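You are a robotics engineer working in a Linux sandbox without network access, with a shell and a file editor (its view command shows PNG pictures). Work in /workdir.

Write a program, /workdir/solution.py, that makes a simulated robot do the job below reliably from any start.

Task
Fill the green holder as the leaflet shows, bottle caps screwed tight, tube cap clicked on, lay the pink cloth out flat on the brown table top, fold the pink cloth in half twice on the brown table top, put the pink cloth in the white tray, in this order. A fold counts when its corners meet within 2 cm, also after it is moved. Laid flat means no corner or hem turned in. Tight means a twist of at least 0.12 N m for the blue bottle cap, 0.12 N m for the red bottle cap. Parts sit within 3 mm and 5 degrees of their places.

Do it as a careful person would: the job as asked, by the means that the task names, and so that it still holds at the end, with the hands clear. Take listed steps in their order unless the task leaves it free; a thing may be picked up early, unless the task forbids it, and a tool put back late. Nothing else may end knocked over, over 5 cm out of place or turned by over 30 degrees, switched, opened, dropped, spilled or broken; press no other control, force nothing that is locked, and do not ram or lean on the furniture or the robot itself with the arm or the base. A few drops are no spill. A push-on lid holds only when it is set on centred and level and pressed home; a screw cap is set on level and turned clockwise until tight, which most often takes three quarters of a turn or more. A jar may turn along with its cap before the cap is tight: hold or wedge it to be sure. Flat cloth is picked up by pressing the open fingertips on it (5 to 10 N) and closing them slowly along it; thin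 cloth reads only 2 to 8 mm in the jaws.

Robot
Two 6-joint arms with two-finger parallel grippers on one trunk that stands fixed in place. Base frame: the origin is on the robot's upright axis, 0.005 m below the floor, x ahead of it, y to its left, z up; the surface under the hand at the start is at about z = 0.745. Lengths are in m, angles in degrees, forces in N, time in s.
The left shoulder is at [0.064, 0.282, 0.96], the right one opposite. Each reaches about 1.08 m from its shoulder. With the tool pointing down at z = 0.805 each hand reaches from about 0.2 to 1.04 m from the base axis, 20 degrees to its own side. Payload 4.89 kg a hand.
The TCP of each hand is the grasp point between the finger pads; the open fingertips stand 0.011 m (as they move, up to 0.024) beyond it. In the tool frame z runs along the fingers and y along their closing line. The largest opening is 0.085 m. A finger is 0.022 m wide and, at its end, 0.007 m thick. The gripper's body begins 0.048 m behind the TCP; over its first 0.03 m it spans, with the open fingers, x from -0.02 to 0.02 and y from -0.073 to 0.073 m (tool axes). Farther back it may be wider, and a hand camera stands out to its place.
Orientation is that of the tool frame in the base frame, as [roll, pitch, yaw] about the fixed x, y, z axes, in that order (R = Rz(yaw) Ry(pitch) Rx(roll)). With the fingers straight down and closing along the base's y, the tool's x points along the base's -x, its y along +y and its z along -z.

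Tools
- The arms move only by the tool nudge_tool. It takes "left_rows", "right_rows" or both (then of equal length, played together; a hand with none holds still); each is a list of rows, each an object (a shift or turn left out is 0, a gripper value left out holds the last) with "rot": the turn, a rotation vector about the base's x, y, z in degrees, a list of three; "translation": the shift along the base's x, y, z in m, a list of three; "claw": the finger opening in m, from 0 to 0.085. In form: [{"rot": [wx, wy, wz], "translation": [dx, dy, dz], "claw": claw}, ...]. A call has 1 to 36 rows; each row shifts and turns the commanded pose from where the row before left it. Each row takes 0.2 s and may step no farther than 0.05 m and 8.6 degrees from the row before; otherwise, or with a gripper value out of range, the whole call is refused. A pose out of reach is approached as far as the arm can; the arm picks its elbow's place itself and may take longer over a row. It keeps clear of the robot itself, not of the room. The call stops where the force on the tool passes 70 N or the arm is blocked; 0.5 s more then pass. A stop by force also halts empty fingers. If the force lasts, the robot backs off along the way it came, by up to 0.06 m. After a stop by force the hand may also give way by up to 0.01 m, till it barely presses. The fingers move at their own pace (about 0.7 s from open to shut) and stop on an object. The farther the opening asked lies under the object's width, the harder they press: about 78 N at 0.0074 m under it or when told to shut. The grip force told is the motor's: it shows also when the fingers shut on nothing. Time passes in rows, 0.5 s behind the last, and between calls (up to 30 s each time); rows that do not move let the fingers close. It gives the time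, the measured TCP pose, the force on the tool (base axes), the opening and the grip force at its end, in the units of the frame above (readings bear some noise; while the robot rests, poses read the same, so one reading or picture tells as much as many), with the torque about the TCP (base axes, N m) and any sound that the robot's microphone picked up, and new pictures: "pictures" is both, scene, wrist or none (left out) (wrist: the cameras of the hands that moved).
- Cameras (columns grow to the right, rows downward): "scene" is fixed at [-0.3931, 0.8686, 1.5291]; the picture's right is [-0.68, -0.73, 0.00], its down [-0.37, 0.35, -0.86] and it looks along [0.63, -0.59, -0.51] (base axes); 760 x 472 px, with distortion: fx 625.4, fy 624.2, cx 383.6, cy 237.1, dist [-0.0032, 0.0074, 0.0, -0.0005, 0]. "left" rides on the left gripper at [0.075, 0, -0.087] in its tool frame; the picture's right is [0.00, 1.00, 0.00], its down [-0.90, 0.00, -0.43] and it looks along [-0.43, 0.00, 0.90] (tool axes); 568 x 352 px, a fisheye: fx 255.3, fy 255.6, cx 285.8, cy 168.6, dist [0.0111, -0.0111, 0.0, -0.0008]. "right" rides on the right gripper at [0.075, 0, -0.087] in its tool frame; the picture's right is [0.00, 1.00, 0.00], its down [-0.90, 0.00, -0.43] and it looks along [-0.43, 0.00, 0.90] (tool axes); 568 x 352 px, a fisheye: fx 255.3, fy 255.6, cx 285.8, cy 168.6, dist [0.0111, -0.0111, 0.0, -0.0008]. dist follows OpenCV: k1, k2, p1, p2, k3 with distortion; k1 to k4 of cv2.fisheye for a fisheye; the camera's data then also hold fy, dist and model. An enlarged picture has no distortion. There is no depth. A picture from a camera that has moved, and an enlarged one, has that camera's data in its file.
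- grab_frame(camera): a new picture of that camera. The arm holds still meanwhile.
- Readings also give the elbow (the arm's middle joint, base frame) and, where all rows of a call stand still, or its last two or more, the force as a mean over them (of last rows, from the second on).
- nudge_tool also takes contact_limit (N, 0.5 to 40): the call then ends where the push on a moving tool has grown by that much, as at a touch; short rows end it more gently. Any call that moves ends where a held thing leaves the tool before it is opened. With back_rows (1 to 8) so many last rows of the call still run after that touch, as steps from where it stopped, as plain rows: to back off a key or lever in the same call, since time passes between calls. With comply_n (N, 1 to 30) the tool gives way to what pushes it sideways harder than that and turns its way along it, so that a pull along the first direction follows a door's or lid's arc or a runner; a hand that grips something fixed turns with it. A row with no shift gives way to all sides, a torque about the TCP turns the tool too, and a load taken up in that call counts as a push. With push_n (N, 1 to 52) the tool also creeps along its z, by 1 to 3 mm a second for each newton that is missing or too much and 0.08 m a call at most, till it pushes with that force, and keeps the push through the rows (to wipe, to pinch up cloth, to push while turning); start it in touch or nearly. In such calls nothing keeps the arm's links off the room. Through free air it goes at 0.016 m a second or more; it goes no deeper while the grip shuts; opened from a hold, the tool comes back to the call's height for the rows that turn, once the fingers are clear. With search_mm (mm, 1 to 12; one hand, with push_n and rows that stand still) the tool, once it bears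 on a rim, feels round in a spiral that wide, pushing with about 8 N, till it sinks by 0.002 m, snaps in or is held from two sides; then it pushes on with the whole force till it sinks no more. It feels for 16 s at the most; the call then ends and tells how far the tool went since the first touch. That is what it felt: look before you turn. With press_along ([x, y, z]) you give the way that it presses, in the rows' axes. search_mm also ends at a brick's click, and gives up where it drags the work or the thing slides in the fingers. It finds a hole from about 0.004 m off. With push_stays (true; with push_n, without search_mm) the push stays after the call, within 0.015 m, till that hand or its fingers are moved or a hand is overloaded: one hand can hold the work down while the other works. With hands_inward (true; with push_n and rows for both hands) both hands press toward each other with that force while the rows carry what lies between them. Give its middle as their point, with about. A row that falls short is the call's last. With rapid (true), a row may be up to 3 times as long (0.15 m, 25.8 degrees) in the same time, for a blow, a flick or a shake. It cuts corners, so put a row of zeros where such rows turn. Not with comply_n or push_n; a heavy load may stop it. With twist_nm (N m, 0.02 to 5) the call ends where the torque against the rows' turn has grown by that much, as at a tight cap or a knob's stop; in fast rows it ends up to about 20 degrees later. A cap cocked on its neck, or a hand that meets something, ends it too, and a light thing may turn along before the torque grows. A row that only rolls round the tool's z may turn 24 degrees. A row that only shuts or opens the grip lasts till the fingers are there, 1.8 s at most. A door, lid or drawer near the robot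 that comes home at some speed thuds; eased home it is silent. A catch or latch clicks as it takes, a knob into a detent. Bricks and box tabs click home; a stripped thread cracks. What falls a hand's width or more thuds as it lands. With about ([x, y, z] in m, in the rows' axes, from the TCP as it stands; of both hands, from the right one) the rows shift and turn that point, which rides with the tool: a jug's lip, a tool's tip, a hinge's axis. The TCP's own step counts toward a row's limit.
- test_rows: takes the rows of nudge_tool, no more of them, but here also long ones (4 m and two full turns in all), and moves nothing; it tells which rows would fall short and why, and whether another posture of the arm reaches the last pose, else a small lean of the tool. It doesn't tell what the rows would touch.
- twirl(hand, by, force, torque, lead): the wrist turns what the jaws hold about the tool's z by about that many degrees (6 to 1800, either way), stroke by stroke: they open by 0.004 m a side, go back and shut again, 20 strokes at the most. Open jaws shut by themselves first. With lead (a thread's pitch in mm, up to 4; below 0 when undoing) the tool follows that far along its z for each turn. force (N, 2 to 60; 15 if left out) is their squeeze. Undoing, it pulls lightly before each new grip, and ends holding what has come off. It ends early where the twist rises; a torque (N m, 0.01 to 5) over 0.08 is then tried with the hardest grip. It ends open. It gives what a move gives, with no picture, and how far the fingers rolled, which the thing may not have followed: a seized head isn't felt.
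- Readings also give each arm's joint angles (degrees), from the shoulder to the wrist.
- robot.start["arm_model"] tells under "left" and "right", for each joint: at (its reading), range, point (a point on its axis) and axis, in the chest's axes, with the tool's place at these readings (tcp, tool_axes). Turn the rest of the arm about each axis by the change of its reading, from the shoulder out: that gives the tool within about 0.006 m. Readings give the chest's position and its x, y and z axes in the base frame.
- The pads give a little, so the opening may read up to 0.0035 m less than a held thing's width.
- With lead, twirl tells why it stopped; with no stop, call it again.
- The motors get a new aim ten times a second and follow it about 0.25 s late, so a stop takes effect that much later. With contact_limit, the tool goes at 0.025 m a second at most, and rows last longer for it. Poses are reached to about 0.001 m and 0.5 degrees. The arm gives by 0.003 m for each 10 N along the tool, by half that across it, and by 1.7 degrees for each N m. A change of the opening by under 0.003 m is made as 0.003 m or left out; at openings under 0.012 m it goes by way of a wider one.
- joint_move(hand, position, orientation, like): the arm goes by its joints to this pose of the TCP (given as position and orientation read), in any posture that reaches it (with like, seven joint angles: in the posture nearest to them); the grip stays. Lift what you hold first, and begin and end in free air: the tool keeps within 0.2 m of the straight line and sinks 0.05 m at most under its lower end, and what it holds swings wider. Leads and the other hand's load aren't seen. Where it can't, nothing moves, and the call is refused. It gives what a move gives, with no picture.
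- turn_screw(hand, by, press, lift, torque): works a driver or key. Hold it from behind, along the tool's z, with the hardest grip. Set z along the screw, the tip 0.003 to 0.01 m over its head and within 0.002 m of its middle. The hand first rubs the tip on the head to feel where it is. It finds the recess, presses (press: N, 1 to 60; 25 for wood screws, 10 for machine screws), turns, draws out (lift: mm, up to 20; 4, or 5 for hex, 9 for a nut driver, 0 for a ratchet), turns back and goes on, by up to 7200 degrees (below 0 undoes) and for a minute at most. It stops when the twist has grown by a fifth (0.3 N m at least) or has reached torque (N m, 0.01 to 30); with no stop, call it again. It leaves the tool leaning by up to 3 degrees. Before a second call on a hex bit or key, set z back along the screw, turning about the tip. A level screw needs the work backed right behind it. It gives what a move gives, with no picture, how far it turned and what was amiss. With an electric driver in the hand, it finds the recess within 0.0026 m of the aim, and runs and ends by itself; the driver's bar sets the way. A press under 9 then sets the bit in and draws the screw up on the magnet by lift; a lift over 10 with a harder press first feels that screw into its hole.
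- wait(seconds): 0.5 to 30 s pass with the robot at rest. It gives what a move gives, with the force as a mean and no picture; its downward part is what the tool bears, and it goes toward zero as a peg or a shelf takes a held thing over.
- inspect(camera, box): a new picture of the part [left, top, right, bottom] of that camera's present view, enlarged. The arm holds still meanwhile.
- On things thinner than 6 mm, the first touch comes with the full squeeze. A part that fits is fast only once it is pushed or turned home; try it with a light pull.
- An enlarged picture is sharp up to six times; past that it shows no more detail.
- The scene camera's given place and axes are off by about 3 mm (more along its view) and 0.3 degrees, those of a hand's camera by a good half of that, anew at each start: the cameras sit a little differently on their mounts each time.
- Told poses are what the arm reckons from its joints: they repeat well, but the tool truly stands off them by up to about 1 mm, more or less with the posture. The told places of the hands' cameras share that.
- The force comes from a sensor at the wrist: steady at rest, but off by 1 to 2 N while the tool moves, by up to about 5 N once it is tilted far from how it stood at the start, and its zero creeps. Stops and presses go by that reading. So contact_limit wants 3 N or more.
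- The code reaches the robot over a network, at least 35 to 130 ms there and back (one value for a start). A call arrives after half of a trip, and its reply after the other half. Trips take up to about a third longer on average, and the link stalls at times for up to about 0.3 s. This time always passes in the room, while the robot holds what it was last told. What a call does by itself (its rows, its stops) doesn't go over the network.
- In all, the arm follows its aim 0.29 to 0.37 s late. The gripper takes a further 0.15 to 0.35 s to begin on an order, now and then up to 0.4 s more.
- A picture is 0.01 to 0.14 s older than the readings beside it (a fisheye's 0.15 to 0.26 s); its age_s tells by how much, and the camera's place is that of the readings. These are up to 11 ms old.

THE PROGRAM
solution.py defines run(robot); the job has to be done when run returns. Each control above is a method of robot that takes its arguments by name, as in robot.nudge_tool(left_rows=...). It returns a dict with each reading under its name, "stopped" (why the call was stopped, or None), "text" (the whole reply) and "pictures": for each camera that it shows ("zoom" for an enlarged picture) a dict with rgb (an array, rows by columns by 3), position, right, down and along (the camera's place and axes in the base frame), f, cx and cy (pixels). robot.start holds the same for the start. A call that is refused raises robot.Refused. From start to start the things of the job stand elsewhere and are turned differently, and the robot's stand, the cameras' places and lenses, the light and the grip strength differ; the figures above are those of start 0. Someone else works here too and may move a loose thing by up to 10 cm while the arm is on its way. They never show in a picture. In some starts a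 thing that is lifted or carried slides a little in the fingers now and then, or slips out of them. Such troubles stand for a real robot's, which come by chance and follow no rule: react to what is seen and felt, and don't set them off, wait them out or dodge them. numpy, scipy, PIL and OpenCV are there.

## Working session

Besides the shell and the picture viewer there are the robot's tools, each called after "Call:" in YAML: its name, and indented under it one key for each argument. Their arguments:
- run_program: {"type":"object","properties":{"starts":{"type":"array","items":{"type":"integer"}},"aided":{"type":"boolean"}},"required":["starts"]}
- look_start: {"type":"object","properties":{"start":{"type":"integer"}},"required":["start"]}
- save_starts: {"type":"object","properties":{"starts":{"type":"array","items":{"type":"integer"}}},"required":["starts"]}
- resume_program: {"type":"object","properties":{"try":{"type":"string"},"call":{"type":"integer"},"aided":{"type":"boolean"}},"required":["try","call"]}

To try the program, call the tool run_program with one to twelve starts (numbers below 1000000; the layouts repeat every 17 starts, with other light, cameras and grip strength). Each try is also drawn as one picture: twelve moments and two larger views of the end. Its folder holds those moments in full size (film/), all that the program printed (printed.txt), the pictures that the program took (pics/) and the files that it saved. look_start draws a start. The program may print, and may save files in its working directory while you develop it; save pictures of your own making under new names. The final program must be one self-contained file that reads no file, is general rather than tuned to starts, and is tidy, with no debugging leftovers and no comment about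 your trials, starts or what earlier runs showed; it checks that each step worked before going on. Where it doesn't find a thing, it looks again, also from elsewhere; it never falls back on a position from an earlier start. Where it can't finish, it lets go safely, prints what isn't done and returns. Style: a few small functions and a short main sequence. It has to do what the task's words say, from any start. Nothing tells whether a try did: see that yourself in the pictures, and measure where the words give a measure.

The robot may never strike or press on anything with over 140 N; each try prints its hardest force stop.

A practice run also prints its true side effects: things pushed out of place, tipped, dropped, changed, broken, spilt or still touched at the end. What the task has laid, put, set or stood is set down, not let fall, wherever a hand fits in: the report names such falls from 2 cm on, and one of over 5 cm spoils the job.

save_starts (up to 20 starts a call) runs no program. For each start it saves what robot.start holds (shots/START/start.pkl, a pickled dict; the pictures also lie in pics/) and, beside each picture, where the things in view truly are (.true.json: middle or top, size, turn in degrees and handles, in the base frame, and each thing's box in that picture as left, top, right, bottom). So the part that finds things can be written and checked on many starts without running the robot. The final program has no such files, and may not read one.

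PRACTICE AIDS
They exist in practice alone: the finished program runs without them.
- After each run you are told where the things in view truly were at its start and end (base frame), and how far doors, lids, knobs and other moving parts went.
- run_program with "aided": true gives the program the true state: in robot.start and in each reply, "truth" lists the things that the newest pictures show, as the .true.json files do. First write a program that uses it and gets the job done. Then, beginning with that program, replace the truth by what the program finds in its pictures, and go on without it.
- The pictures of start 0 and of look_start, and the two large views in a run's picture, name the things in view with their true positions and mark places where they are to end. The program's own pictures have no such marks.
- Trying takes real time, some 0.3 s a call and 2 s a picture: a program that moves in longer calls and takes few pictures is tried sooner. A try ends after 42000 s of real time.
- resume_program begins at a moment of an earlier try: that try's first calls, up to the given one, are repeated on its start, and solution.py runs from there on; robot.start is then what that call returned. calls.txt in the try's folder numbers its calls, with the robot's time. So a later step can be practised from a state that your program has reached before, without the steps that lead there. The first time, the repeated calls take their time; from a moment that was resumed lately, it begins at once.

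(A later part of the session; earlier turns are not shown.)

```bash
cd /workdir && cat src/50_kit.py
```

```text
# ---------------------------------------------------------------- filling the holder

HAND = "left"
CAPS = {"blue cap": "cleaner bottle", "red cap": "anti-static bottle", "tube cap": "tube"}
SCREW_CAPS = ("blue cap", "red cap")
LEAFLET_ORDER = ("cleaner bottle", "anti-static bottle", "blue cap", "red cap", "brush", "tube", "tube cap", "block", "blower")
CAP_SEAT = 0.062
PITCH = 3.0
TIGHT = 0.2
OVERHEAD = 0.135
SURVEY = ((-0.17, 0.4), (-0.17, 0.12), (-0.33, 0.15), (-0.33, 0.42), (-0.2, 0.58), (-0.03, 0.5), (-0.03, 0.2), (-0.1, -0.05))


@dataclass
class Grip:
    """A way to take a thing: the tool in the thing's frame, the width held and the opening to come with."""
    tool: Pose
    width: float
    opening: float


def travel(rig, scene, goal, held=None, **options):
    """Up, across and down: the empty hand over everything, a held thing no higher than the way asks."""
    arm, start = rig.arm[HAND], rig.pose(HAND)
    points = hand_points(round(max(rig.width(HAND), options.get("claw", 0)), 2))
    if held:
        points = np.r_[points, (start.inv() @ held.pose)(held.points)]
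    for height in scene.z + np.arange(0.04 if held else OVERHEAD, 0.2, 0.015):
        up, over = (pose.shifted(Z * max(0, height - pose(points)[:, 2].min())) for pose in (start, goal))
        way = [arm.between(up, over, share) for share in np.linspace(0, 1, 21)]
        way = [pose.shifted(Z * max(0, height - pose(points)[:, 2].min())) for pose in way]
        if not held or min(scene.clearance(np.r_[pose(points), arm.wrist_points(pose)], held) for pose in way) > 0.01:
            break
    stopped = rig.follow({HAND: way + [goal]}, step=0.035 if held else 0.045, rest=2, **options)
    if held:
        held.pose = rig.pose(HAND) @ start.inv() @ held.pose
    if stopped:
        raise Trouble("the hand was stopped on its way: " + stopped)


def look_at(rig, scene, target, radius, height):
    travel(rig, scene, viewpoint(rig.arm[HAND], target, height), claw=OPEN)
    return picture(rig, HAND, ring(target, radius))


def feel(rig, scene, point, sides):
    """Touch down on a point with the closed fingertips; tells how much higher than that they met something."""
    poses = [hand_down(point + Z * (fingertip(0) + 0.027), heading(scene.holder.R[:, 0]) + side) for side in sides]
    arm, now = rig.arm[HAND], rig.pose(HAND)
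    travel(rig, scene, min(poses, key=lambda pose: abs(arm.roll(pose) - arm.roll(now))), claw=0)
    rig.shift(HAND, -Z * 0.035, step=0.002, contact_limit=4)
    return rig.pose(HAND).p[2] - fingertip(0) - point[2]


def glimpse_holder(rig):
    height = rig.pose(HAND).p[2] + 0.12
    for spot in ([0.68, 0.27], [0.78, 0.15], [0.6, 0.4], [0.6, 0.05], [0.8, 0.4]):
        target = np.r_[spot, 0.77]
        rig.move(HAND, viewpoint(rig.arm[HAND], target, height - target[2]), rest=2)
        holder = find_holder(picture(rig, HAND, ring(target, 0.3)), target[2])
        if holder:
            return holder
    raise Trouble("the green holder was not found")


def find_scene(rig):
    """Measure the holder, and with it the table, by sight and touch; the touch also sets the camera's depth right."""
    scene = Scene(glimpse_holder(rig))
    rig.arm["right"].table = scene.table
    park(rig, scene, "right")
    for spot in ((-0.27, 0.3), (-0.27, 0.1), (-0.2, 0.42)):
        look_at(rig, scene, scene.table([*spot, 0]), 0.1, 0.3)
        if calibrate(rig, HAND):
            break
    view = look_at(rig, scene, scene.holder.p, 0.15, 0.22)
    holder, share = fit_holder(view, scene.holder, (0.005, 0.005, 0.01, 0, 0, 2))
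    rise = feel(rig, Scene(holder), holder([-0.018, 0.003, 0]), (180,))
    if share < 0.5 or not -0.007 < rise < 0.01:
        raise Trouble("the green holder is not where it seemed to be")
    toward = view.tool(Z * fingertip(view.opening)) - view.camera.p
    rig.mount[HAND] = view.told.inv() @ view.camera.shifted(toward * rise / toward[2])
    rig.shift(HAND, Z * 0.12)
    scene = Scene(fit_holder(view, holder.shifted(Z * rise), (0.005, 0.005, 0, 0, 0, 1))[0])
    scene.leaflet = find_leaflet(look_at(rig, scene, scene.table([0.06, 0.22, 0]), 0.36, 0.46), scene.table)
    return scene


def survey(rig, scene):
    """Look over the table from one place after another."""
    for spot in SURVEY:
        view = look_at(rig, scene, scene.table([*spot, 0]), 0.21, 0.36)
        scene.update(view)
        yield view


def see_close(rig, scene, thing):
    """See a thing and its neighbours from straight above; tells whether that bears out its place."""
    for _ in range(3):
        if not thing.pose:
            break
        middle, axis = thing.middle, thing.pose.R[:, 2]
        view = look_at(rig, scene, at_height(middle, scene.z), 0.14, 0.26)
        scene.update(view)
        if thing.trust < 0.6 or thing.shows(view, thing.pose, view.mask("pink") > thing.mask(view)) > 0.15:
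            thing.pose, thing.trust = None, 0.0
        elif norm(thing.middle - middle) < 0.03:
            if thing.name in CAPS and (thing.hollow(view) if thing.upright else thing.pose.R[:, 2] @ axis < -0.5):
                thing.pose = thing.pose @ Pose(Z * thing.height, turn(X, 180))
            return True
    return False


def seek_askew(rig, scene, thing, spot):
    """Look from two sides at a spot where a thing's colours show; gives its pose there and how well that fits."""
    views = [look_at(rig, scene, at_height(spot, scene.z) + scene.table.R @ (-0.02, y, 0), 0.14, 0.28) for y in (-0.06, 0.06)]
    hulls = [[hull for hull in scene.strays(view, thing) if norm(view.on_plane(middle_of(hull), spot[2])[0] - spot) < 0.05]
             for view in views]
    return thing.askew(views, [found[0] for found in hulls]) if all(hulls) else (None, 0.0)


def uncover(rig, scene, spot):
    """Lift the cloth's hem off a spot and lay it back on the heap."""
    cloth, scene.cloth = scene.cloth, scene.cloth[:0]
    inward = unit(at_height(cloth.mean(axis=0) - spot, 0))
    hem = at_height(min(cloth, key=lambda point: norm(point - spot - inward * 0.045)), scene.z + 0.002)
    points = [hem + inward * by + Z * up for by, up in ((0, 0), (0, 0.06), (0.08, 0.06), (0.1, 0.035))]
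    options = (courses(rig, scene, [{HAND: (point, heading(inward) + spin)} for point in points]) for spin in (0, 45, 135, 90))
    ways = next(filter(None, options), None)
    pinch(rig, scene, ways, {HAND: inward})
    draw(rig, ways, slice(1, None), step=0.015)
    rig.grip([HAND], PINCH)


def seek(rig, scene, thing, views):
    """Find a thing that does not rest on the bare table: it lies on its neck or on something else, or under the cloth."""
    if thing.name in CAPS:
        neck = goals_of(scene, thing)[0].shifted(Z * 0.004)
        view = look_at(rig, scene, neck.p, 0.1, 0.22)
        if thing.shows(view, neck, thing.mask(view)) > 0.75:
            thing.pose, thing.trust = neck, 0.0
            return
    strays = sorted(((hull, view) for view in views for hull in scene.strays(view, thing)), key=lambda s: -cv2.contourArea(s[0]))
    spots = [view.on_plane(middle_of(hull), scene.z + 0.02)[0] for hull, view in strays]
    spots = [spot for n, spot in enumerate(spots) if all(norm(spot - other) > 0.04 for other in spots[:n])][:3]
    by_cloth = lambda spot: norm(scene.cloth - spot).min(initial=1) < 0.025
    for spot in spots:
        pose, overlap = seek_askew(rig, scene, thing, spot)
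        if overlap > (0.8 if by_cloth(spot) else 0.62):
            thing.pose, thing.trust = pose, 0.0
            return
    if scene.table.inv()(scene.cloth)[:, 1].max(initial=-1) > -0.05:
        uncover(rig, scene, next(filter(by_cloth, spots), scene.cloth[np.argmax(scene.cloth[:, 1])]))
    raise Trouble(f"the {thing.name} was not found")


def locate(rig, scene, thing):
    """Make sure where a thing is: where it was seen last, or else anywhere on the table."""
    views, looks = [], survey(rig, scene)
    while not see_close(rig, scene, thing):
        if len(views) == len(SURVEY):
            return seek(rig, scene, thing, views)
        views.append(next(looks))


def grips(thing, holds, depth):
    """Ways to take a thing where it is, with level jaws across its axis and the fingertips off its support."""
    axis, support = thing.pose.R[:, 2], thing.pose(thing.corners)[:, 2].min()
    if abs(axis[2]) > 0.7:
        closings = [thing.pose.R @ level(spin) for spin in range(0, 360, 15 if thing.round else 90)]
    else:
        closings = [side * np.cross(axis, Z) for side in (1, -1)]
    heights, *sizes = np.array(thing.bodies[0]).T[:3] / 1000
    for closing, hold, lean in itertools.product(closings, holds, (0, 15, -15, 30, -30, 45, -45, 60)):
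        closing, half = unit(at_height(closing, 0)), np.array([np.interp(hold, heights, size) for size in sizes])
        shares = X[:2] if thing.round else abs(closing @ thing.pose.R)[:2]
        width = 2 * half[shares.argmax()]
        tool = hand_down(thing.pose(Z * hold), heading(closing) + 90, lean)
        tool = tool.shifted(tool.R[:, 2] * (depth - fingertip(width)))
        tool = tool.shifted(Z * max(0, support + 0.002 - tool(np.concatenate(pads(round(width, 3))))[:, 2].min()))
        for room in (0.018, 0.01):
            yield Grip(thing.pose.inv() @ tool, width, 2 * thing.half @ shares + room)


def backed_off(tool, thing):
    """The tool drawn back along its z till the fingertips are clear of the thing's top."""
    local = (tool.inv() @ thing.pose)(thing.corners)
    between = local[abs(local[:, 0]) < 0.025, 2].min(initial=0.01)
    return tool.shifted(tool.R[:, 2] * (between - 0.034))


def room_for(rig, scene, thing, tool, opening):
    """The clearance of hand and wrist at a pose and on their way there; negative if it is out of reach."""
    arm, way = rig.arm[HAND], [tool.shifted(-tool.R[:, 2] * back) for back in (0, 0.025, 0.05)]
    points = lambda pose: np.r_[pose(hand_points(round(opening, 3))), arm.wrist_points(pose)]
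    if not all(map(arm.reaches, way + [way[-1].shifted(Z * 0.04)])) or points(tool)[:, 2].min() < scene.z + 0.001:
        return -1.0
    return min(scene.clearance(points(pose), thing) for pose in way)


def plan(rig, scene, thing, ways, goals):
    """The grip and goal pose that leave the hand most room and least lean; None if it fits nowhere."""
    rated = {}

    def rate(tool, opening):
        key = (*tool.p.round(3), *tool.R.round(2).ravel(), round(opening, 3))
        if key not in rated:
            room = room_for(rig, scene, thing, tool, opening)
            lean = np.degrees(np.arccos(np.clip(-tool.R[2, 2], -1, 1)))
            rated[key] = (min(room, 0.008) - lean * 1e-4 - lean ** 2 * 4e-6 - abs(rig.arm[HAND].roll(tool)) * 1e-5
                          if room > 0.001 else -np.inf)
        return rated[key]

    options = [(rate(thing.pose @ grip.tool, grip.opening) + (grip.opening - 1.6 * grip.width) / 3, grip)
               for grip in ways if any(goal.R[2] @ grip.tool.R[:, 2] < -0.2 for goal in goals)]
    best, chosen = -np.inf, None
    for taking, grip in sorted(options, key=lambda option: -option[0]):
        for goal in goals if taking + 0.008 > best else ():
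            score = taking + rate(goal @ grip.tool, grip.width + 0.008)
            if score > best:
                best, chosen = score, (grip, goal)
    return chosen


def near_view(rig, *clouds):
    points = np.concatenate(clouds)
    return picture(rig, HAND, points + unit(points - points.mean(axis=0)) * 0.012)


def pick(rig, scene, thing, grip):
    """Hover, check that the thing is still there, and take it."""
    travel(rig, scene, backed_off(thing.pose @ grip.tool, thing), claw=grip.opening)
    view = near_view(rig, thing.pose(thing.corners))
    pose, share = thing.fit(view, thing.pose, (0.002, 0.002, 0, 0, 0, 2), scene.covered(view, scene.known(but=thing)))
    if share < 0.4 and thing.shows(view, thing.pose, view.mask("brown")) > 0.25:
        raise Trouble(f"the {thing.name} is no longer where it was")
    thing.pose = pose = pose if share >= 0.4 and view.camera.R[2, 2] < -0.65 else thing.pose
    rig.follow({HAND: [backed_off(pose @ grip.tool, thing)]})
    if rig.follow({HAND: [pose @ grip.tool]}, step=0.005, contact_limit=5):
        raise Trouble(f"the fingers met something at the {thing.name}")
    rig.grip([HAND], grip.width - thing.give)
    if not holding(rig, thing, grip):
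        raise Trouble(f"the {thing.name} is not in the jaws")
    tool = rig.pose(HAND)
    thing.pose = pose.shifted(tool.R[:, 1] * ((tool.p - pose(Z * thing.hold)) @ tool.R[:, 1]))


def holding(rig, thing, grip):
    return abs(rig.width(HAND) - grip.width) < thing.give + 0.0005 and rig.reading[HAND + "_grip_force"] > 4


def move_held(rig, thing, *stops, **options):
    """Bring a held thing straight through poses, and keep track of it."""
    held = rig.pose(HAND).inv() @ thing.pose
    way = [a.toward(b, share) for a, b in zip((thing.pose,) + stops, stops) for share in (0.25, 0.5, 0.75, 1)]
    stopped = rig.follow({HAND: [pose @ held.inv() for pose in way]}, **options)
    thing.pose = rig.pose(HAND) @ held
    return stopped


def carry(rig, scene, thing, goal):
    travel(rig, scene, goal @ thing.pose.inv() @ rig.pose(HAND), thing)


def let_go(rig, thing, grip):
    rig.grip([HAND], grip.width + 0.008)
    rig.follow({HAND: [backed_off(rig.pose(HAND), thing)]}, step=0.012, rest=2)


def set_down(rig, scene, thing, grip, place):
    carry(rig, scene, thing, place.shifted(Z * 0.02))
    move_held(rig, thing, place.shifted(-Z * 0.005), step=0.003, contact_limit=4)
    let_go(rig, thing, grip)
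    thing.pose = place


def goals_of(scene, thing):
    """The poses in which a thing is home: a box either way round, a round thing turned any way."""
    if thing.name in CAPS:
        home = Pose(scene.things[CAPS[thing.name]].pose(Z * CAP_SEAT), scene.holder.R)
    else:
        home = scene.holder @ Pose([0, POCKETS[thing.name][0] / 1000, -POCKET_DEPTH], turn(Z, -90))
    spins = range(0, 360, 15 if thing.round else 180)
    return [home @ Pose(R=turn(Z, spin)) for spin in spins]


def free_spot(scene, thing):
    """The roomiest spot of the table near a thing."""
    spots = [scene.table([x, y, 0]) for x in np.arange(-0.26, -0.13, 0.02) for y in np.arange(0.1, 0.52, 0.02)]
    room = lambda spot: scene.clearance(np.array([spot + Z * 0.01]), thing)
    return max(spots, key=lambda spot: min(room(spot), 0.08) - 0.05 * norm(spot - thing.pose.p))


def plan_aside(rig, scene, thing):
    """A grip and a place at a free spot: upright if that can be done and the thing stands well, else lying crosswise."""
    holds, spot = np.linspace(0.15, 0.85, 4) * thing.bodies[0][-1][0] / 1000, free_spot(scene, thing)
    upright = [Pose(spot, turn(Z, yaw)) for yaw in range(0, 360, 30) if thing.height < 8 * thing.half[0]]
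    lying = [thing.resting(turn(Z, yaw) @ turn(X, 90) @ turn(Z, spin)).shifted(spot)
             for yaw in (0, 180) for spin in range(0, 360, 15 if thing.round else 90)]
    options = (plan(rig, scene, thing, grips(thing, holds, depth), goals) for goals in (upright, lying) for depth in (0.01, 0.004))
    return next(filter(None, options), None)


def drag_free(rig, scene, thing):
    """Set the shut fingertips on a thing that has no room for a grip, and draw it away from its neighbours."""
    spot, points = free_spot(scene, thing), thing.pose(thing.points)
    gain = lambda way: sum(scene.clearance(points + way * by, thing) for by in (0.015, 0.04)) - 0.3 * norm(thing.middle + way * 0.04 - spot)
    way = max((scene.table.R @ level(angle) for angle in range(0, 360, 45)), key=gain)
    top = at_height(thing.middle, thing.pose(thing.coloured)[:, 2].max())
    for back, lean, side in itertools.product((0.006, 0.003, 0, -0.003), (0, 15, -15, 30, -30, 45, -45), (90, 270, 0, 180)):
        tool = hand_down(top - way * back, heading(way) + side, lean)
        tool = tool.shifted(-tool.R @ (-0.009 * np.sign(lean), 0, fingertip(0)))
        if room_for(rig, scene, thing, tool, 0) > 0.001:
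            travel(rig, scene, tool.shifted(Z * 0.02), claw=0)
            rig.shift(HAND, -Z * 0.025, step=0.003, contact_limit=3)
            rig.shift(HAND, way * 0.04, step=0.002, push_n=3, press_along=[0, 0, -1])
            return


def line_up(rig, scene, thing, goal):
    """Hold the thing over its pocket, and correct the goal by the holder as the hand sees it from there."""
    carry(rig, scene, thing, goal.shifted(Z * (POCKET_DEPTH + 0.011)))
    view = near_view(rig, thing.pose(thing.corners), ring(at_height(goal.p, scene.holder.p[2]), 0.05))
    seen, share = fit_holder(view, scene.holder, (0.002, 0.002, 0, 0, 0, 0), scene.covered(view, scene.known()))
    return goal.shifted(seen.p - scene.holder.p) if share > 0.4 and view.tool.R[2, 2] < -0.8 else goal


def corner_first(rig, scene, thing, goal):
    """Dip the foot's corner into the pocket, bring it up against the walls and stand the thing up there."""
    lead, mouth = scene.holder.R @ unit([-1, -1, 0]), goal.shifted(Z * POCKET_DEPTH)
    tipped = lambda aside, up, degrees: mouth.varied(np.r_[lead * aside + Z * up, np.cross(Z, lead) * np.radians(degrees)])
    move_held(rig, thing, tipped(-0.003, 0.011, 7), step=0.004, degrees=2)
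    if move_held(rig, thing, tipped(-0.003, -0.0005, 7), step=0.0015, contact_limit=4):
        mouth = mouth.shifted(Z * (thing.pose.p[2] - mouth.p[2] + 0.001))
    move_held(rig, thing, tipped(0.0015, -0.0005, 7), tipped(0.0015, -0.0025, 0), tipped(0, -0.004, 0), step=0.0015, degrees=1)


def lower_home(rig, thing, goal, slack):
    """Lower a held thing till it sits; feel for the opening if it lands on the rim."""
    move_held(rig, thing, goal.shifted(-Z * 0.003), step=0.002, contact_limit=6)
    if thing.pose.p[2] > goal.p[2] + slack:
        held = rig.pose(HAND).inv() @ thing.pose
        rig.rows({HAND: [{}] * 3}, push_n=10, search_mm=4, press_along=[0, 0, -1])
        thing.pose = rig.pose(HAND) @ held
    if thing.pose.p[2] > goal.p[2] + slack:
        raise Trouble(f"the {thing.name} does not go in")


def fasten(rig, scene, thing, grip):
    """Screw tight or click on what needs it, and let go; tells whether that worked and the top is at its height."""
    done = True
    if thing.name in SCREW_CAPS:
        done = "torque" in str(rig.call("twirl", hand=HAND, by=1200, force=15, torque=TIGHT, lead=PITCH)["stopped"])
    let_go(rig, thing, grip)
    rise = feel(rig, scene, thing.pose(Z * thing.height), (90, 270))
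    if thing.name == "tube cap" and abs(rise) < 0.005:
        rig.rows({HAND: [{}] * 12}, push_n=52, press_along=[0, 0, -1])
        rig.shift(HAND, Z * 0.06, step=0.02)
        return "snap" in rig.heard
    return done and abs(rise) < 0.003


def take_again(rig, scene, thing, grip, hold):
    """Take a badly seated thing where it was let go; a screw cap is undone first."""
    travel(rig, scene, backed_off(hold, thing).shifted(Z * 0.02), claw=grip.opening)
    rig.follow({HAND: [hold]}, step=0.004, contact_limit=5)
    if thing.name in SCREW_CAPS:
        rig.call("twirl", hand=HAND, by=-1000, force=15, lead=-PITCH)
    rig.grip([HAND], grip.width - thing.give)
    thing.pose = rig.pose(HAND) @ grip.tool.inv()


def seat(rig, scene, thing, grip, goal):
    """Set a held thing in its pocket or on its neck, and make it fast."""
    if thing.name in CAPS:
        carry(rig, scene, thing, goal.shifted(Z * (scene.things[CAPS[thing.name]].height - CAP_SEAT + 0.008)))
    else:
        goal = line_up(rig, scene, thing, goal)
        corner_first(rig, scene, thing, goal)
    rig.heard = ""
    lower_home(rig, thing, goal, 0.012)
    if not holding(rig, thing, grip):
        raise Trouble(f"the {thing.name} has left the jaws")
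    thing.pose, hold = goal, rig.pose(HAND)
    thing.home = fasten(rig, scene, thing, grip)
    if not thing.home:
        take_again(rig, scene, thing, grip, hold)
        raise Trouble(f"the {thing.name} did not sit right")


def install(rig, scene, thing):
    """Take a thing from the table and seat it; where no grip allows that, move it to a free spot instead."""
    locate(rig, scene, thing)
    ways = [grip for grip in grips(thing, [thing.hold], 0.01) if thing.name not in CAPS or grip.tool.R[2, 2] < -0.999]
    direct = thing.trust > 0 and plan(rig, scene, thing, ways, goals_of(scene, thing))
    grip, goal = direct or plan_aside(rig, scene, thing) or (None, None)
    if not grip:
        drag_free(rig, scene, thing)
        raise Trouble(f"the hand has no room to take the {thing.name}")
    pick(rig, scene, thing, grip)
    origin = thing.pose
    try:
        (seat if direct else set_down)(rig, scene, thing, grip, goal)
    except Trouble:
        if holding(rig, thing, grip):
            set_down(rig, scene, thing, grip, origin)
        raise


def fill_holder(rig, scene):
    for number, _ in enumerate(survey(rig, scene)):
        if number > 0 and len(scene.known()) == len(scene.things):
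            break
    for name in LEAFLET_ORDER:
        thing = scene.things[name]
        for _ in range(12):
            try:
                install(rig, scene, thing)
            except Trouble as trouble:
                print("Trying again:", trouble)
                rig.shift(HAND, Z * 0.04, claw=rig.width(HAND) + 0.006)
            if thing.home:
                break
        else:
            raise Trouble(f"the {name} is not in its place")
```

```bash
cd /workdir && cat src/60_cloth.py src/70_spread.py
```

```text
# ---------------------------------------------------------------- the cloth's outline

SIDE = 0.3


@dataclass
class Corner:
    """A pointed place of the outline, with the straight stretches that leave it."""
    p: np.ndarray
    inward: np.ndarray
    angle: float = 90.0
    blunt: float = 0.0
    runs: tuple = ()
    index: int = 0

    @property
    def flaw(self):
        return abs(self.angle - 85) / 12 + self.blunt / 0.006 + sum(20 / len(run) for run in self.runs)


class Outline:
    """The cloth's edge as seen from above: anticlockwise points a millimetre apart."""

    def __init__(self, points):
        if np.sum(np.cross(points, np.roll(points, -1, axis=0))[:, 2]) < 0:
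            points = points[::-1]
        loop = ndimage.gaussian_filter1d(points, 1.0, axis=0, mode="wrap")
        loop = np.r_[loop, loop[:1]]
        run = np.r_[0, np.cumsum(norm(np.diff(loop, axis=0)))]
        self.points = np.stack([np.interp(np.arange(0, run[-1], 0.001), run, axis) for axis in loop.T], axis=1)
        moments = cv2.moments(np.float32(self.points[:, :2] * 1000))
        self.open = moments["m00"] * 1e-6 / SIDE ** 2
        self.centre = np.r_[np.array([moments["m10"], moments["m01"]]) / moments["m00"] / 1000, points[0, 2]]
        self.corners = self.find_corners()

    def box(self, table):
        """The frame and the two side lengths of the tightest rectangle round it, turned least from the table's."""
        middle, _, angle = cv2.minAreaRect(np.float32(self.points[:, :2]))
        frame = Pose(at_height(middle, table.p[2]), turn(Z, wrap(angle - heading(table.R[:, 0]), 90)) @ table.R)
        return frame, np.ptp(frame.inv()(self.points), axis=0)[:2]

    def tips(self, table):
        """The four outermost points, as [near, far] pairs for the left and for the right hand."""
        local = self.box(table)[0].inv()(self.points)
        return {hand: np.array([at_height(self.points[np.argmax(local @ (x, y, 0))], table.p[2]) for x in (-1, 1)])
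                for hand, y in zip(HANDS, (1, -1))}

    def missing(self, *tips):
        """How much of a square corner's point is missing at the bluntest of some tips."""
        ways = [unit(at_height(tip - self.centre, 0)) for tip in tips]
        ends = [self.points[(self.points - tip) @ way > -0.015] @ np.cross(Z, way) for tip, way in zip(tips, ways)]
        return max(0, max(map(np.ptp, ends)) / 2 - 0.015)

    def find_corners(self):
        ahead, behind = (unit(np.roll(self.points, n, axis=0) - self.points) for n in (-14, 14))
        bend = 180 - np.degrees(np.arctan2(np.cross(ahead, behind)[:, 2], np.sum(ahead * behind, axis=1))) % 360
        peaks = np.flatnonzero((bend > 40) & (bend == ndimage.maximum_filter1d(bend, 21, mode="wrap")))
        return sorted((self.corner_at(index) for index in peaks), key=lambda corner: corner.flaw)

    def corner_at(self, index):
        legs = [self.points[(index + way * np.arange(320)) % len(self.points)] for way in (1, -1)]
        ways = [unit(leg[18:26].mean(axis=0) - leg[4:12].mean(axis=0)) for leg in legs]
        feet = [leg[4:26].mean(axis=0) for leg in legs]
        along = np.linalg.lstsq(np.c_[ways[0], -ways[1]], feet[1] - feet[0], rcond=None)[0]
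        blunt = norm(self.points - feet[0] - along[0] * ways[0]).min()
        point = feet[0] + along[0] * ways[0] if blunt < 0.004 else self.points[index]
        angle = np.degrees(np.arccos(np.clip(ways[0] @ ways[1], -1, 1)))
        return Corner(point, unit(ways[0] + ways[1]), angle, blunt, tuple(straight_part(leg) for leg in legs), index)

    def whole_edges(self):
        """Pairs of square corners, anticlockwise, with a straight side of the cloth between them; the best first."""
        found = []
        for a, b in itertools.permutations([corner for corner in self.corners if 55 < corner.angle < 112], 2):
            side = np.roll(self.points, -a.index, axis=0)[:(b.index - a.index) % len(self.points)]
            bow, short = norm(np.cross(side - a.p, unit(b.p - a.p))).max(), SIDE - norm(b.p - a.p)
            if bow < 0.025 and -0.02 < short < 0.04:
                found.append((a.flaw + b.flaw + max(short, 0) / 0.015 + bow / 0.01, a, b))
        return [pair for _, *pair in sorted(found, key=lambda each: each[0])]


def straight_part(leg):
    """The start of a stretch of outline, up to its first kink or clear bend."""
    index = np.arange(16, len(leg) - 10)
    before, after = unit(leg[index] - leg[index - 10]), unit(leg[index + 10] - leg[index])
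    overall = unit(leg[index] - leg[0])
    ends = (np.sum(before * after, axis=1) < np.cos(np.radians(24))) | (np.sum(overall * after, axis=1) < np.cos(np.radians(32)))
    return leg[:index[ends.argmax()] + 5] if ends.any() else leg


def cloth_in(view, z):
    pink = cv2.morphologyEx(view.mask("pink").astype(np.uint8), cv2.MORPH_OPEN, np.ones((3, 3), np.uint8))
    found = outlines(pink, 400)
    if not found:
        raise Trouble("the pink cloth was not found")
    return Outline(view.on_plane(found[0], z + 0.002))


# ---------------------------------------------------------------- handling the cloth

FRONT = -0.35
LANE = -0.02
PINCH = 0.04
LAYER = 0.0007
INSET = 0.032
ROUNDS = 40
FLAT = 0.95
BLUNT = 0.007
HEM = 0.008
DIAGONAL = SIDE * 2 ** 0.5
# Ways of the fingertips in the table's frame, as (x, y, z) or (x, z).
TRAILING = ((-0.21, 0.07, 0.43), (-0.205, -0.04, 0.345), (-0.18, -0.35, 0.04))
OVER_EDGE = ((-0.25, 0.31), (FRONT - 0.05, 0.3), (FRONT - 0.04, 0.05), (-0.2, 0.035))
TOWARD_ROBOT = ((-0.12, 0.32), (0.0, 0.31), (-0.02, 0.25), (-0.25, 0.04), (FRONT + 0.052, 0.004))


def at_least(pose, z):
    return pose.shifted(Z * max(0, z - pose.p[2]))


def apart(poses, by, up):
    """The hands' poses, lifted and drawn away from each other."""
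    middle = np.mean([pose.p for pose in poses.values()], axis=0)
    return {hand: pose.shifted(unit(at_height(pose.p - middle, 0)) * by + Z * up) for hand, pose in poses.items()}


def park(rig, scene, *hands):
    aside = {"left": 0.36, "right": -0.36}
    clear = apart({hand: at_least(rig.pose(hand), scene.z + 0.17) for hand in HANDS}, 0.06, 0)
    rig.move_both({hand: (clear[hand], hand_down(scene.table([-0.33, aside[hand], 0.25]), 180)) for hand in hands})


def look_down(rig, scene, hand, target, height, radius):
    rig.move(hand, at_least(rig.pose(hand), scene.z + 0.12), viewpoint(rig.arm[hand], target, height), claw=OPEN, rest=1)
    return picture(rig, hand, ring(target, radius))


def see_cloth(rig, scene, hand="left", whole=True, at=(-0.16, LANE)):
    """The cloth's outline from above; from higher up if it does not show."""
    view = look_down(rig, scene, hand, scene.table([*at, 0]), 0.38, 0.25)
    with contextlib.suppress(Trouble):
        outline = cloth_in(view, scene.z)
        if not whole or view.holds(view.pixels(outline.points)).all():
            return outline
    return cloth_in(look_down(rig, scene, hand, scene.table([*at, 0]), 0.5, 0.45), scene.z)


def stance(rig, scene, hand, point, side):
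    """The most upright pose with the fingertips at a point and the camera to a side, and what it costs."""
    for lean in (0, 10, -10, 20, -20, 30, -30, 40, -40):
        pose = hand_down(point, side, lean)
        pose = pose.shifted(0.009 * abs(np.sin(np.radians(lean))) * Z - pose.R[:, 2] * fingertip(0))
        if rig.arm[hand].reaches(pose) and all(scene.clearance(pose(hand_points(each))) > 0.005 for each in (PINCH, 0)):
            return pose, abs(lean) + abs(rig.arm[hand].roll(pose)) / 20
    return None, np.inf


def courses(rig, scene, marks):
    """Poses for the hands through marks {hand: (fingertip point, heading of the pinched ridge)}; None if there are none."""
    options = {hand: [] for hand in marks[0]}
    for hand, flip in itertools.product(options, (0, 180)):
        poses, costs = zip(*(stance(rig, scene, hand, mark[hand][0], mark[hand][1] + flip) for mark in marks))
        if np.isfinite(sum(costs)):
            rolls = [rig.arm[hand].roll(pose) for pose in (rig.pose(hand),) * holds_cloth(rig, hand) + poses]
            options[hand] += [(np.mean(costs), poses)] * bool(np.all(abs(np.diff(rolls)) < 160))
    for choice in sorted(itertools.product(*options.values()), key=lambda choice: sum(cost for cost, _ in choice)):
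        ways = {hand: poses for hand, (_, poses) in zip(options, choice)}
        if gets_through(rig, scene, ways):
            return ways
    return None


def approach(rig, scene, ways):
    """The stops by which the empty hands come to hover where their ways begin: they line up before they close in."""
    poses = {hand: way[0] for hand, way in ways.items()}
    return {hand: (rig.pose(hand),) * 4 if holds_cloth(rig, hand) else
            (at_least(rig.pose(hand), scene.z + 0.12), rig.arm[hand].within_reach(wide), pose.shifted(Z * 0.08), pose.shifted(Z * 0.03))
            for (hand, pose), wide in zip(poses.items(), apart(poses, max(0, 0.11 - spacing(poses) / 2), 0.13).values())}


def spacing(poses):
    return norm(np.ptp([pose.p for pose in poses.values()], axis=0))


def gets_through(rig, scene, ways):
    return rig.can_move({hand: (*stops, *ways[hand]) for hand, stops in approach(rig, scene, ways).items()})


def holds_cloth(rig, *hands):
    return all(LAYER < rig.width(hand) < 0.014 for hand in hands)


def touch_down(rig, scene, ways, opening):
    """Bring the empty hands down to where their ways begin; tells which hands these are."""
    if not ways:
        raise Trouble("the hands cannot get at the cloth")
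    poses = {hand: way[0] for hand, way in ways.items() if not holds_cloth(rig, hand)}
    if rig.move_both({hand: stops for hand, stops in approach(rig, scene, ways).items() if hand in poses}, claw=opening):
        raise Trouble("the hands were stopped on their way to the cloth")
    rig.follow({hand: [pose.shifted(Z * 0.001)] for hand, pose in poses.items()}, step=0.005, contact_limit=8)
    return list(poses)


def squeeze(rig, hands):
    """Ease and shut again those jaws that have stalled short of their full force."""
    for _ in range(3):
        weak = [hand for hand in hands if rig.reading[hand + "_grip_force"] < 0.7 * rig.strength]
        if weak:
            rig.rows({hand: [{"claw": max(0.0035, rig.width(hand) + 0.001)}, {"claw": 0.0}] for hand in weak})


def pinch(rig, scene, ways, inward=None):
    """Press the open fingertips on the cloth, shut them along it and lift it a little; a hand that misses goes inward."""
    for _ in range(3 if inward else 1):
        hands = touch_down(rig, scene, ways, PINCH)
        closing = [{}] * 3 + [{"claw": PINCH * share} for share in (3 / 4, 2 / 4, 1 / 4, 0)] + [{}] * 3
        rig.rows({hand: closing for hand in hands}, push_n=7)
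        squeeze(rig, hands)
        rig.follow({hand: [rig.pose(hand).shifted(Z * 0.015)] for hand in hands}, step=0.01, claw=0)
        thin = [hand for hand in hands if rig.width(hand) < 2 * LAYER]
        if not thin:
            return
        rig.grip(thin, PINCH)
        ways = inward and {hand: [way[0].shifted(inward[hand] * 0.01), *way[1:]] for hand, way in ways.items()}
    raise Trouble("the cloth was not caught")


def draw(rig, ways, part=slice(None), **options):
    """Take the pinched cloth along a part of the ways."""
    stopped = rig.move_both({hand: way[part] for hand, way in ways.items()}, **options)
    if not holds_cloth(rig, *ways):
        raise Trouble("the cloth has slipped out")
    if stopped and "contact_limit" not in options:
        raise Trouble("the hands were stopped: " + stopped)


def smooth_off(rig, scene, *hands):
    """Open the fingers while they press on the cloth, so that they spread the pinched ridge again."""
    rig.rows({hand: [{}] * 2 + [{"claw": (PINCH + 0.005) * share} for share in (1 / 3, 2 / 3, 1)] for hand in hands}, push_n=5)
    rig.follow({hand: [at_least(rig.pose(hand), scene.z + 0.09)] for hand in hands}, step=0.02)


def put_down(rig, scene):
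    """Trail what a hand still holds of the cloth onto the free part of the table, and take the hands away."""
    for last, hand in enumerate(sorted(HANDS, key=lambda hand: holds_cloth(rig, hand))):
        if last and holds_cloth(rig, hand):
            way = [hand_down(scene.table(place), 180) for place in ((-0.21, 0.14, 0.36), (-0.19, -0.17, 0.045))]
            rig.move(hand, at_least(rig.pose(hand), scene.z + 0.15), *way, step=0.03)
        rig.grip([hand], PINCH)
        park(rig, scene, hand)


def abreast(scene, x, y, z, span, ridges, yaw=0.0):
    """A mark for both hands side by side, at a place in the table's frame."""
    frame = scene.table @ Pose([x, y, z], turn(Z, yaw))
    return {hand: (frame(Y * sign * span / 2), heading(frame.R[:, 0]) - sign * ridges) for hand, sign in zip(HANDS, (1, -1))}


def laying_marks(scene, grasp, ridges, places, span, y):
    """From a grasp up to the first place with the cloth slack, and then through all places with the hands a span apart."""
    left, right = (scene.table.inv()(grasp[hand][0]) for hand in HANDS)
    slack, (x, z) = min(norm(left - right), span) - 0.035, places[0]
    halfway = abreast(scene, *((left + right)[:2] / 4 + (x / 2, y / 2)), 0.17, slack, ridges, wrap(heading(left - right) - 90) / 2)
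    return [grasp, halfway, abreast(scene, x, y, z, slack, ridges)] + [abreast(scene, x, y, z, span, ridges) for x, z in places]


def lay_out(rig, scene, grasp, ridges, places, span, y=LANE):
    """Lift the cloth by two points, pull it taut between them and draw it through places onto the table."""
    for twists in sorted(itertools.product(*([0] if holds_cloth(rig, hand) else [0, 30, -30, 60, -60] for hand in HANDS)), key=norm):
        twisted = {hand: (grasp[hand][0], grasp[hand][1] + twist) for hand, twist in zip(HANDS, twists)}
        ways = courses(rig, scene, laying_marks(scene, twisted, ridges, places, span, y))
        if ways:
            break
    pinch(rig, scene, ways, {hand: level(ridge) for hand, (_, ridge) in grasp.items()})
    draw(rig, ways, slice(1, 3))
    draw(rig, ways, slice(3, 4), step=0.004, contact_limit=4)
    short = {hand: rig.pose(hand).p - way[3].p + unit(way[2].p - way[3].p) * 0.001 for hand, way in ways.items()}
    draw(rig, {hand: [pose.shifted(short[hand]) for pose in way] for hand, way in ways.items()}, slice(4, None), step=0.03)


def at_corner(corner):
    return corner.p + corner.inward * INSET, heading(corner.inward)


def lay_by_edge(rig, scene, a, b):
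    """Lay the cloth out by the corners of one side: up over the table's edge, or toward the robot."""
    if unit(b.p - a.p) @ scene.table.R[:, 1] > -0.3:
        lay_out(rig, scene, {"left": at_corner(b), "right": at_corner(a)}, 135, OVER_EDGE + ((-0.045, 0.004),), SIDE - 0.015)
    else:
        lay_out(rig, scene, {"left": at_corner(a), "right": at_corner(b)}, 45, TOWARD_ROBOT, SIDE - 0.015)
    smooth_off(rig, scene, *HANDS)


def held_point(rig, scene):
    return rig.pose("right")(Z * fingertip(0)), heading(scene.table.R[:, 1])


def trail(rig, scene, corners):
    """Hang the cloth from the right hand by one of some corners and trail it sideways onto the table; gives its far tip."""
    park(rig, scene, "left")
    along, ways = heading(scene.table.R[:, 1]), None
    for corner in sorted(corners, key=lambda corner: scene.table.inv()(at_corner(corner)[0])[0] < FRONT + 0.015):
        point, ridge = at_corner(corner)
        marks = [(point, ridge), (at_height(point, scene.z + 0.15), along + wrap(ridge - along) / 2)]
        ways = courses(rig, scene, [{"right": mark} for mark in marks + [(scene.table(place), along) for place in TRAILING]])
        if ways:
            break
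    pinch(rig, scene, ways, ways and {"right": corner.inward})
    draw(rig, ways, slice(1, 3), rest=3)
    draw(rig, ways, slice(3, None), step=0.03)
    return max(see_cloth(rig, scene, whole=False).corners, key=lambda corner: norm(corner.p - held_point(rig, scene)[0]))


def trail_by_corner(rig, scene, corners):
    """Trail the cloth, again and again by the tip that hung lowest, till its length shows that a corner is held."""
    for _ in range(4):
        tip = trail(rig, scene, corners)
        if norm(tip.p - held_point(rig, scene)[0]) > 0.265:
            return tip
        put_down(rig, scene)
        corners = sorted(see_cloth(rig, scene).corners, key=lambda corner: -corner.p @ scene.table.R[:, 1])
    raise Trouble("no corner of the cloth was caught")


def shake_out(rig, scene, outline, skip):
    """Keep one corner in the right hand, and find the next one by way of a smooth triangle."""
    spots = outline.corners + [Corner(outline.centre - Y * INSET, Y)]
    run = max(trail_by_corner(rig, scene, np.roll(spots, -skip)).runs, key=len)
    point = run[min(len(run) - 15, 60)]
    inward = unit(at_height(held_point(rig, scene)[0] - point, 0))
    grasp = {"left": (point + inward * INSET, heading(inward)), "right": held_point(rig, scene)}
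    lay_out(rig, scene, grasp, 90, OVER_EDGE + ((-0.06, 0.035),), 0.38, LANE - 0.05)
    smooth_off(rig, scene, "left")
    held = held_point(rig, scene)
    misplaced = lambda corner: max(0.04, abs(norm(corner.p - held[0]) - (SIDE - INSET))) * 2 + corner.p @ scene.table.R[:, 0]
    corner = min(see_cloth(rig, scene, whole=False).corners, key=lambda corner: misplaced(corner) + 0.01 * corner.flaw)
    lay_out(rig, scene, {"left": at_corner(corner), "right": held}, 45, TOWARD_ROBOT, SIDE - 0.015)
    smooth_off(rig, scene, *HANDS)


def diagonals(tips):
    """Both diagonals as (left end, right end), the shorter one first."""
    return sorted(zip(tips["left"], tips["right"][::-1]), key=lambda ends: norm(ends[0] - ends[1]))


def stretch(rig, scene, outline, left, right):
    """Draw two opposite corners apart under the shut fingertips, which squares the cloth, and stroke their points flat."""
    outward = {"left": unit(left - right), "right": unit(right - left)}
    spots = {hand: end - outward[hand] * 0.024 for hand, end in zip(HANDS, (left, right))}
    touch_down(rig, scene, courses(rig, scene, [{hand: (spot, heading(spot - rig.arm[hand].base)) for hand, spot in spots.items()}]), 0)
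    each = (DIAGONAL + 0.004 - norm(left - right)) / 2
    rig.rows({hand: [{}] * 2 + [{"translation": (outward[hand] * each / 4).tolist()}] * 4 for hand in HANDS},
             push_n=5, press_along=[0, 0, -1])
    for hand, end in zip(HANDS, (left, right)):
        stroke = [Z * 0.003] + [outward[hand] * (0.018 + outline.missing(end)) / 3] * 3 + [Z * -0.003]
        rig.rows({hand: [{"translation": shift.tolist()} for shift in stroke]})
    rig.follow({hand: [at_least(rig.pose(hand), scene.z + 0.09)] for hand in HANDS}, step=0.02)


def spread_cloth(rig, scene):
    """Lay the cloth out till its whole square shows; a bent point is stroked out, and if that is no help all begins anew."""
    reached, bent, failed = 0.0, 0, 0
    for attempt in range(ROUNDS):
        park(rig, scene, "right")
        outline = see_cloth(rig, scene)
        edges = outline.whole_edges() if outline.open > min(reached + 0.05, 0.75) else []
        short, long = diagonals(outline.tips(scene.table))
        skew, missing = norm(np.subtract(*long)) - norm(np.subtract(*short)), outline.missing(*short, *long)
        square = len(edges) >= 4 and outline.open > 0.84 and missing < BLUNT
        if square and outline.open > FLAT - 0.001 * attempt and skew < 0.007 + 0.0002 * attempt:
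            square = all(norm(a.p - b.p) > SIDE - HEM and scene.table.inv()(a.p)[0] > FRONT for a, b in edges[:4])
            if square:
                return outline
        reached, bent = outline.open, bent + (outline.open > 0.75 and not square)
        try:
            if not edges or bent > 4 or failed > 1:
                reached, bent = 0.0, 0
                shake_out(rig, scene, outline, failed)
            elif square or (bent % 2 == 0 and outline.open > 0.84 and BLUNT <= missing < 0.02):
                stretch(rig, scene, outline, *(short if square or outline.missing(*short) >= BLUNT else long))
            else:
                lay_by_edge(rig, scene, *edges[failed % len(edges)])
            failed = 0
        except Trouble as trouble:
            print("Trying again:", trouble)
            put_down(rig, scene)
            failed += 1
    raise Trouble("the pink cloth does not lie flat")
```

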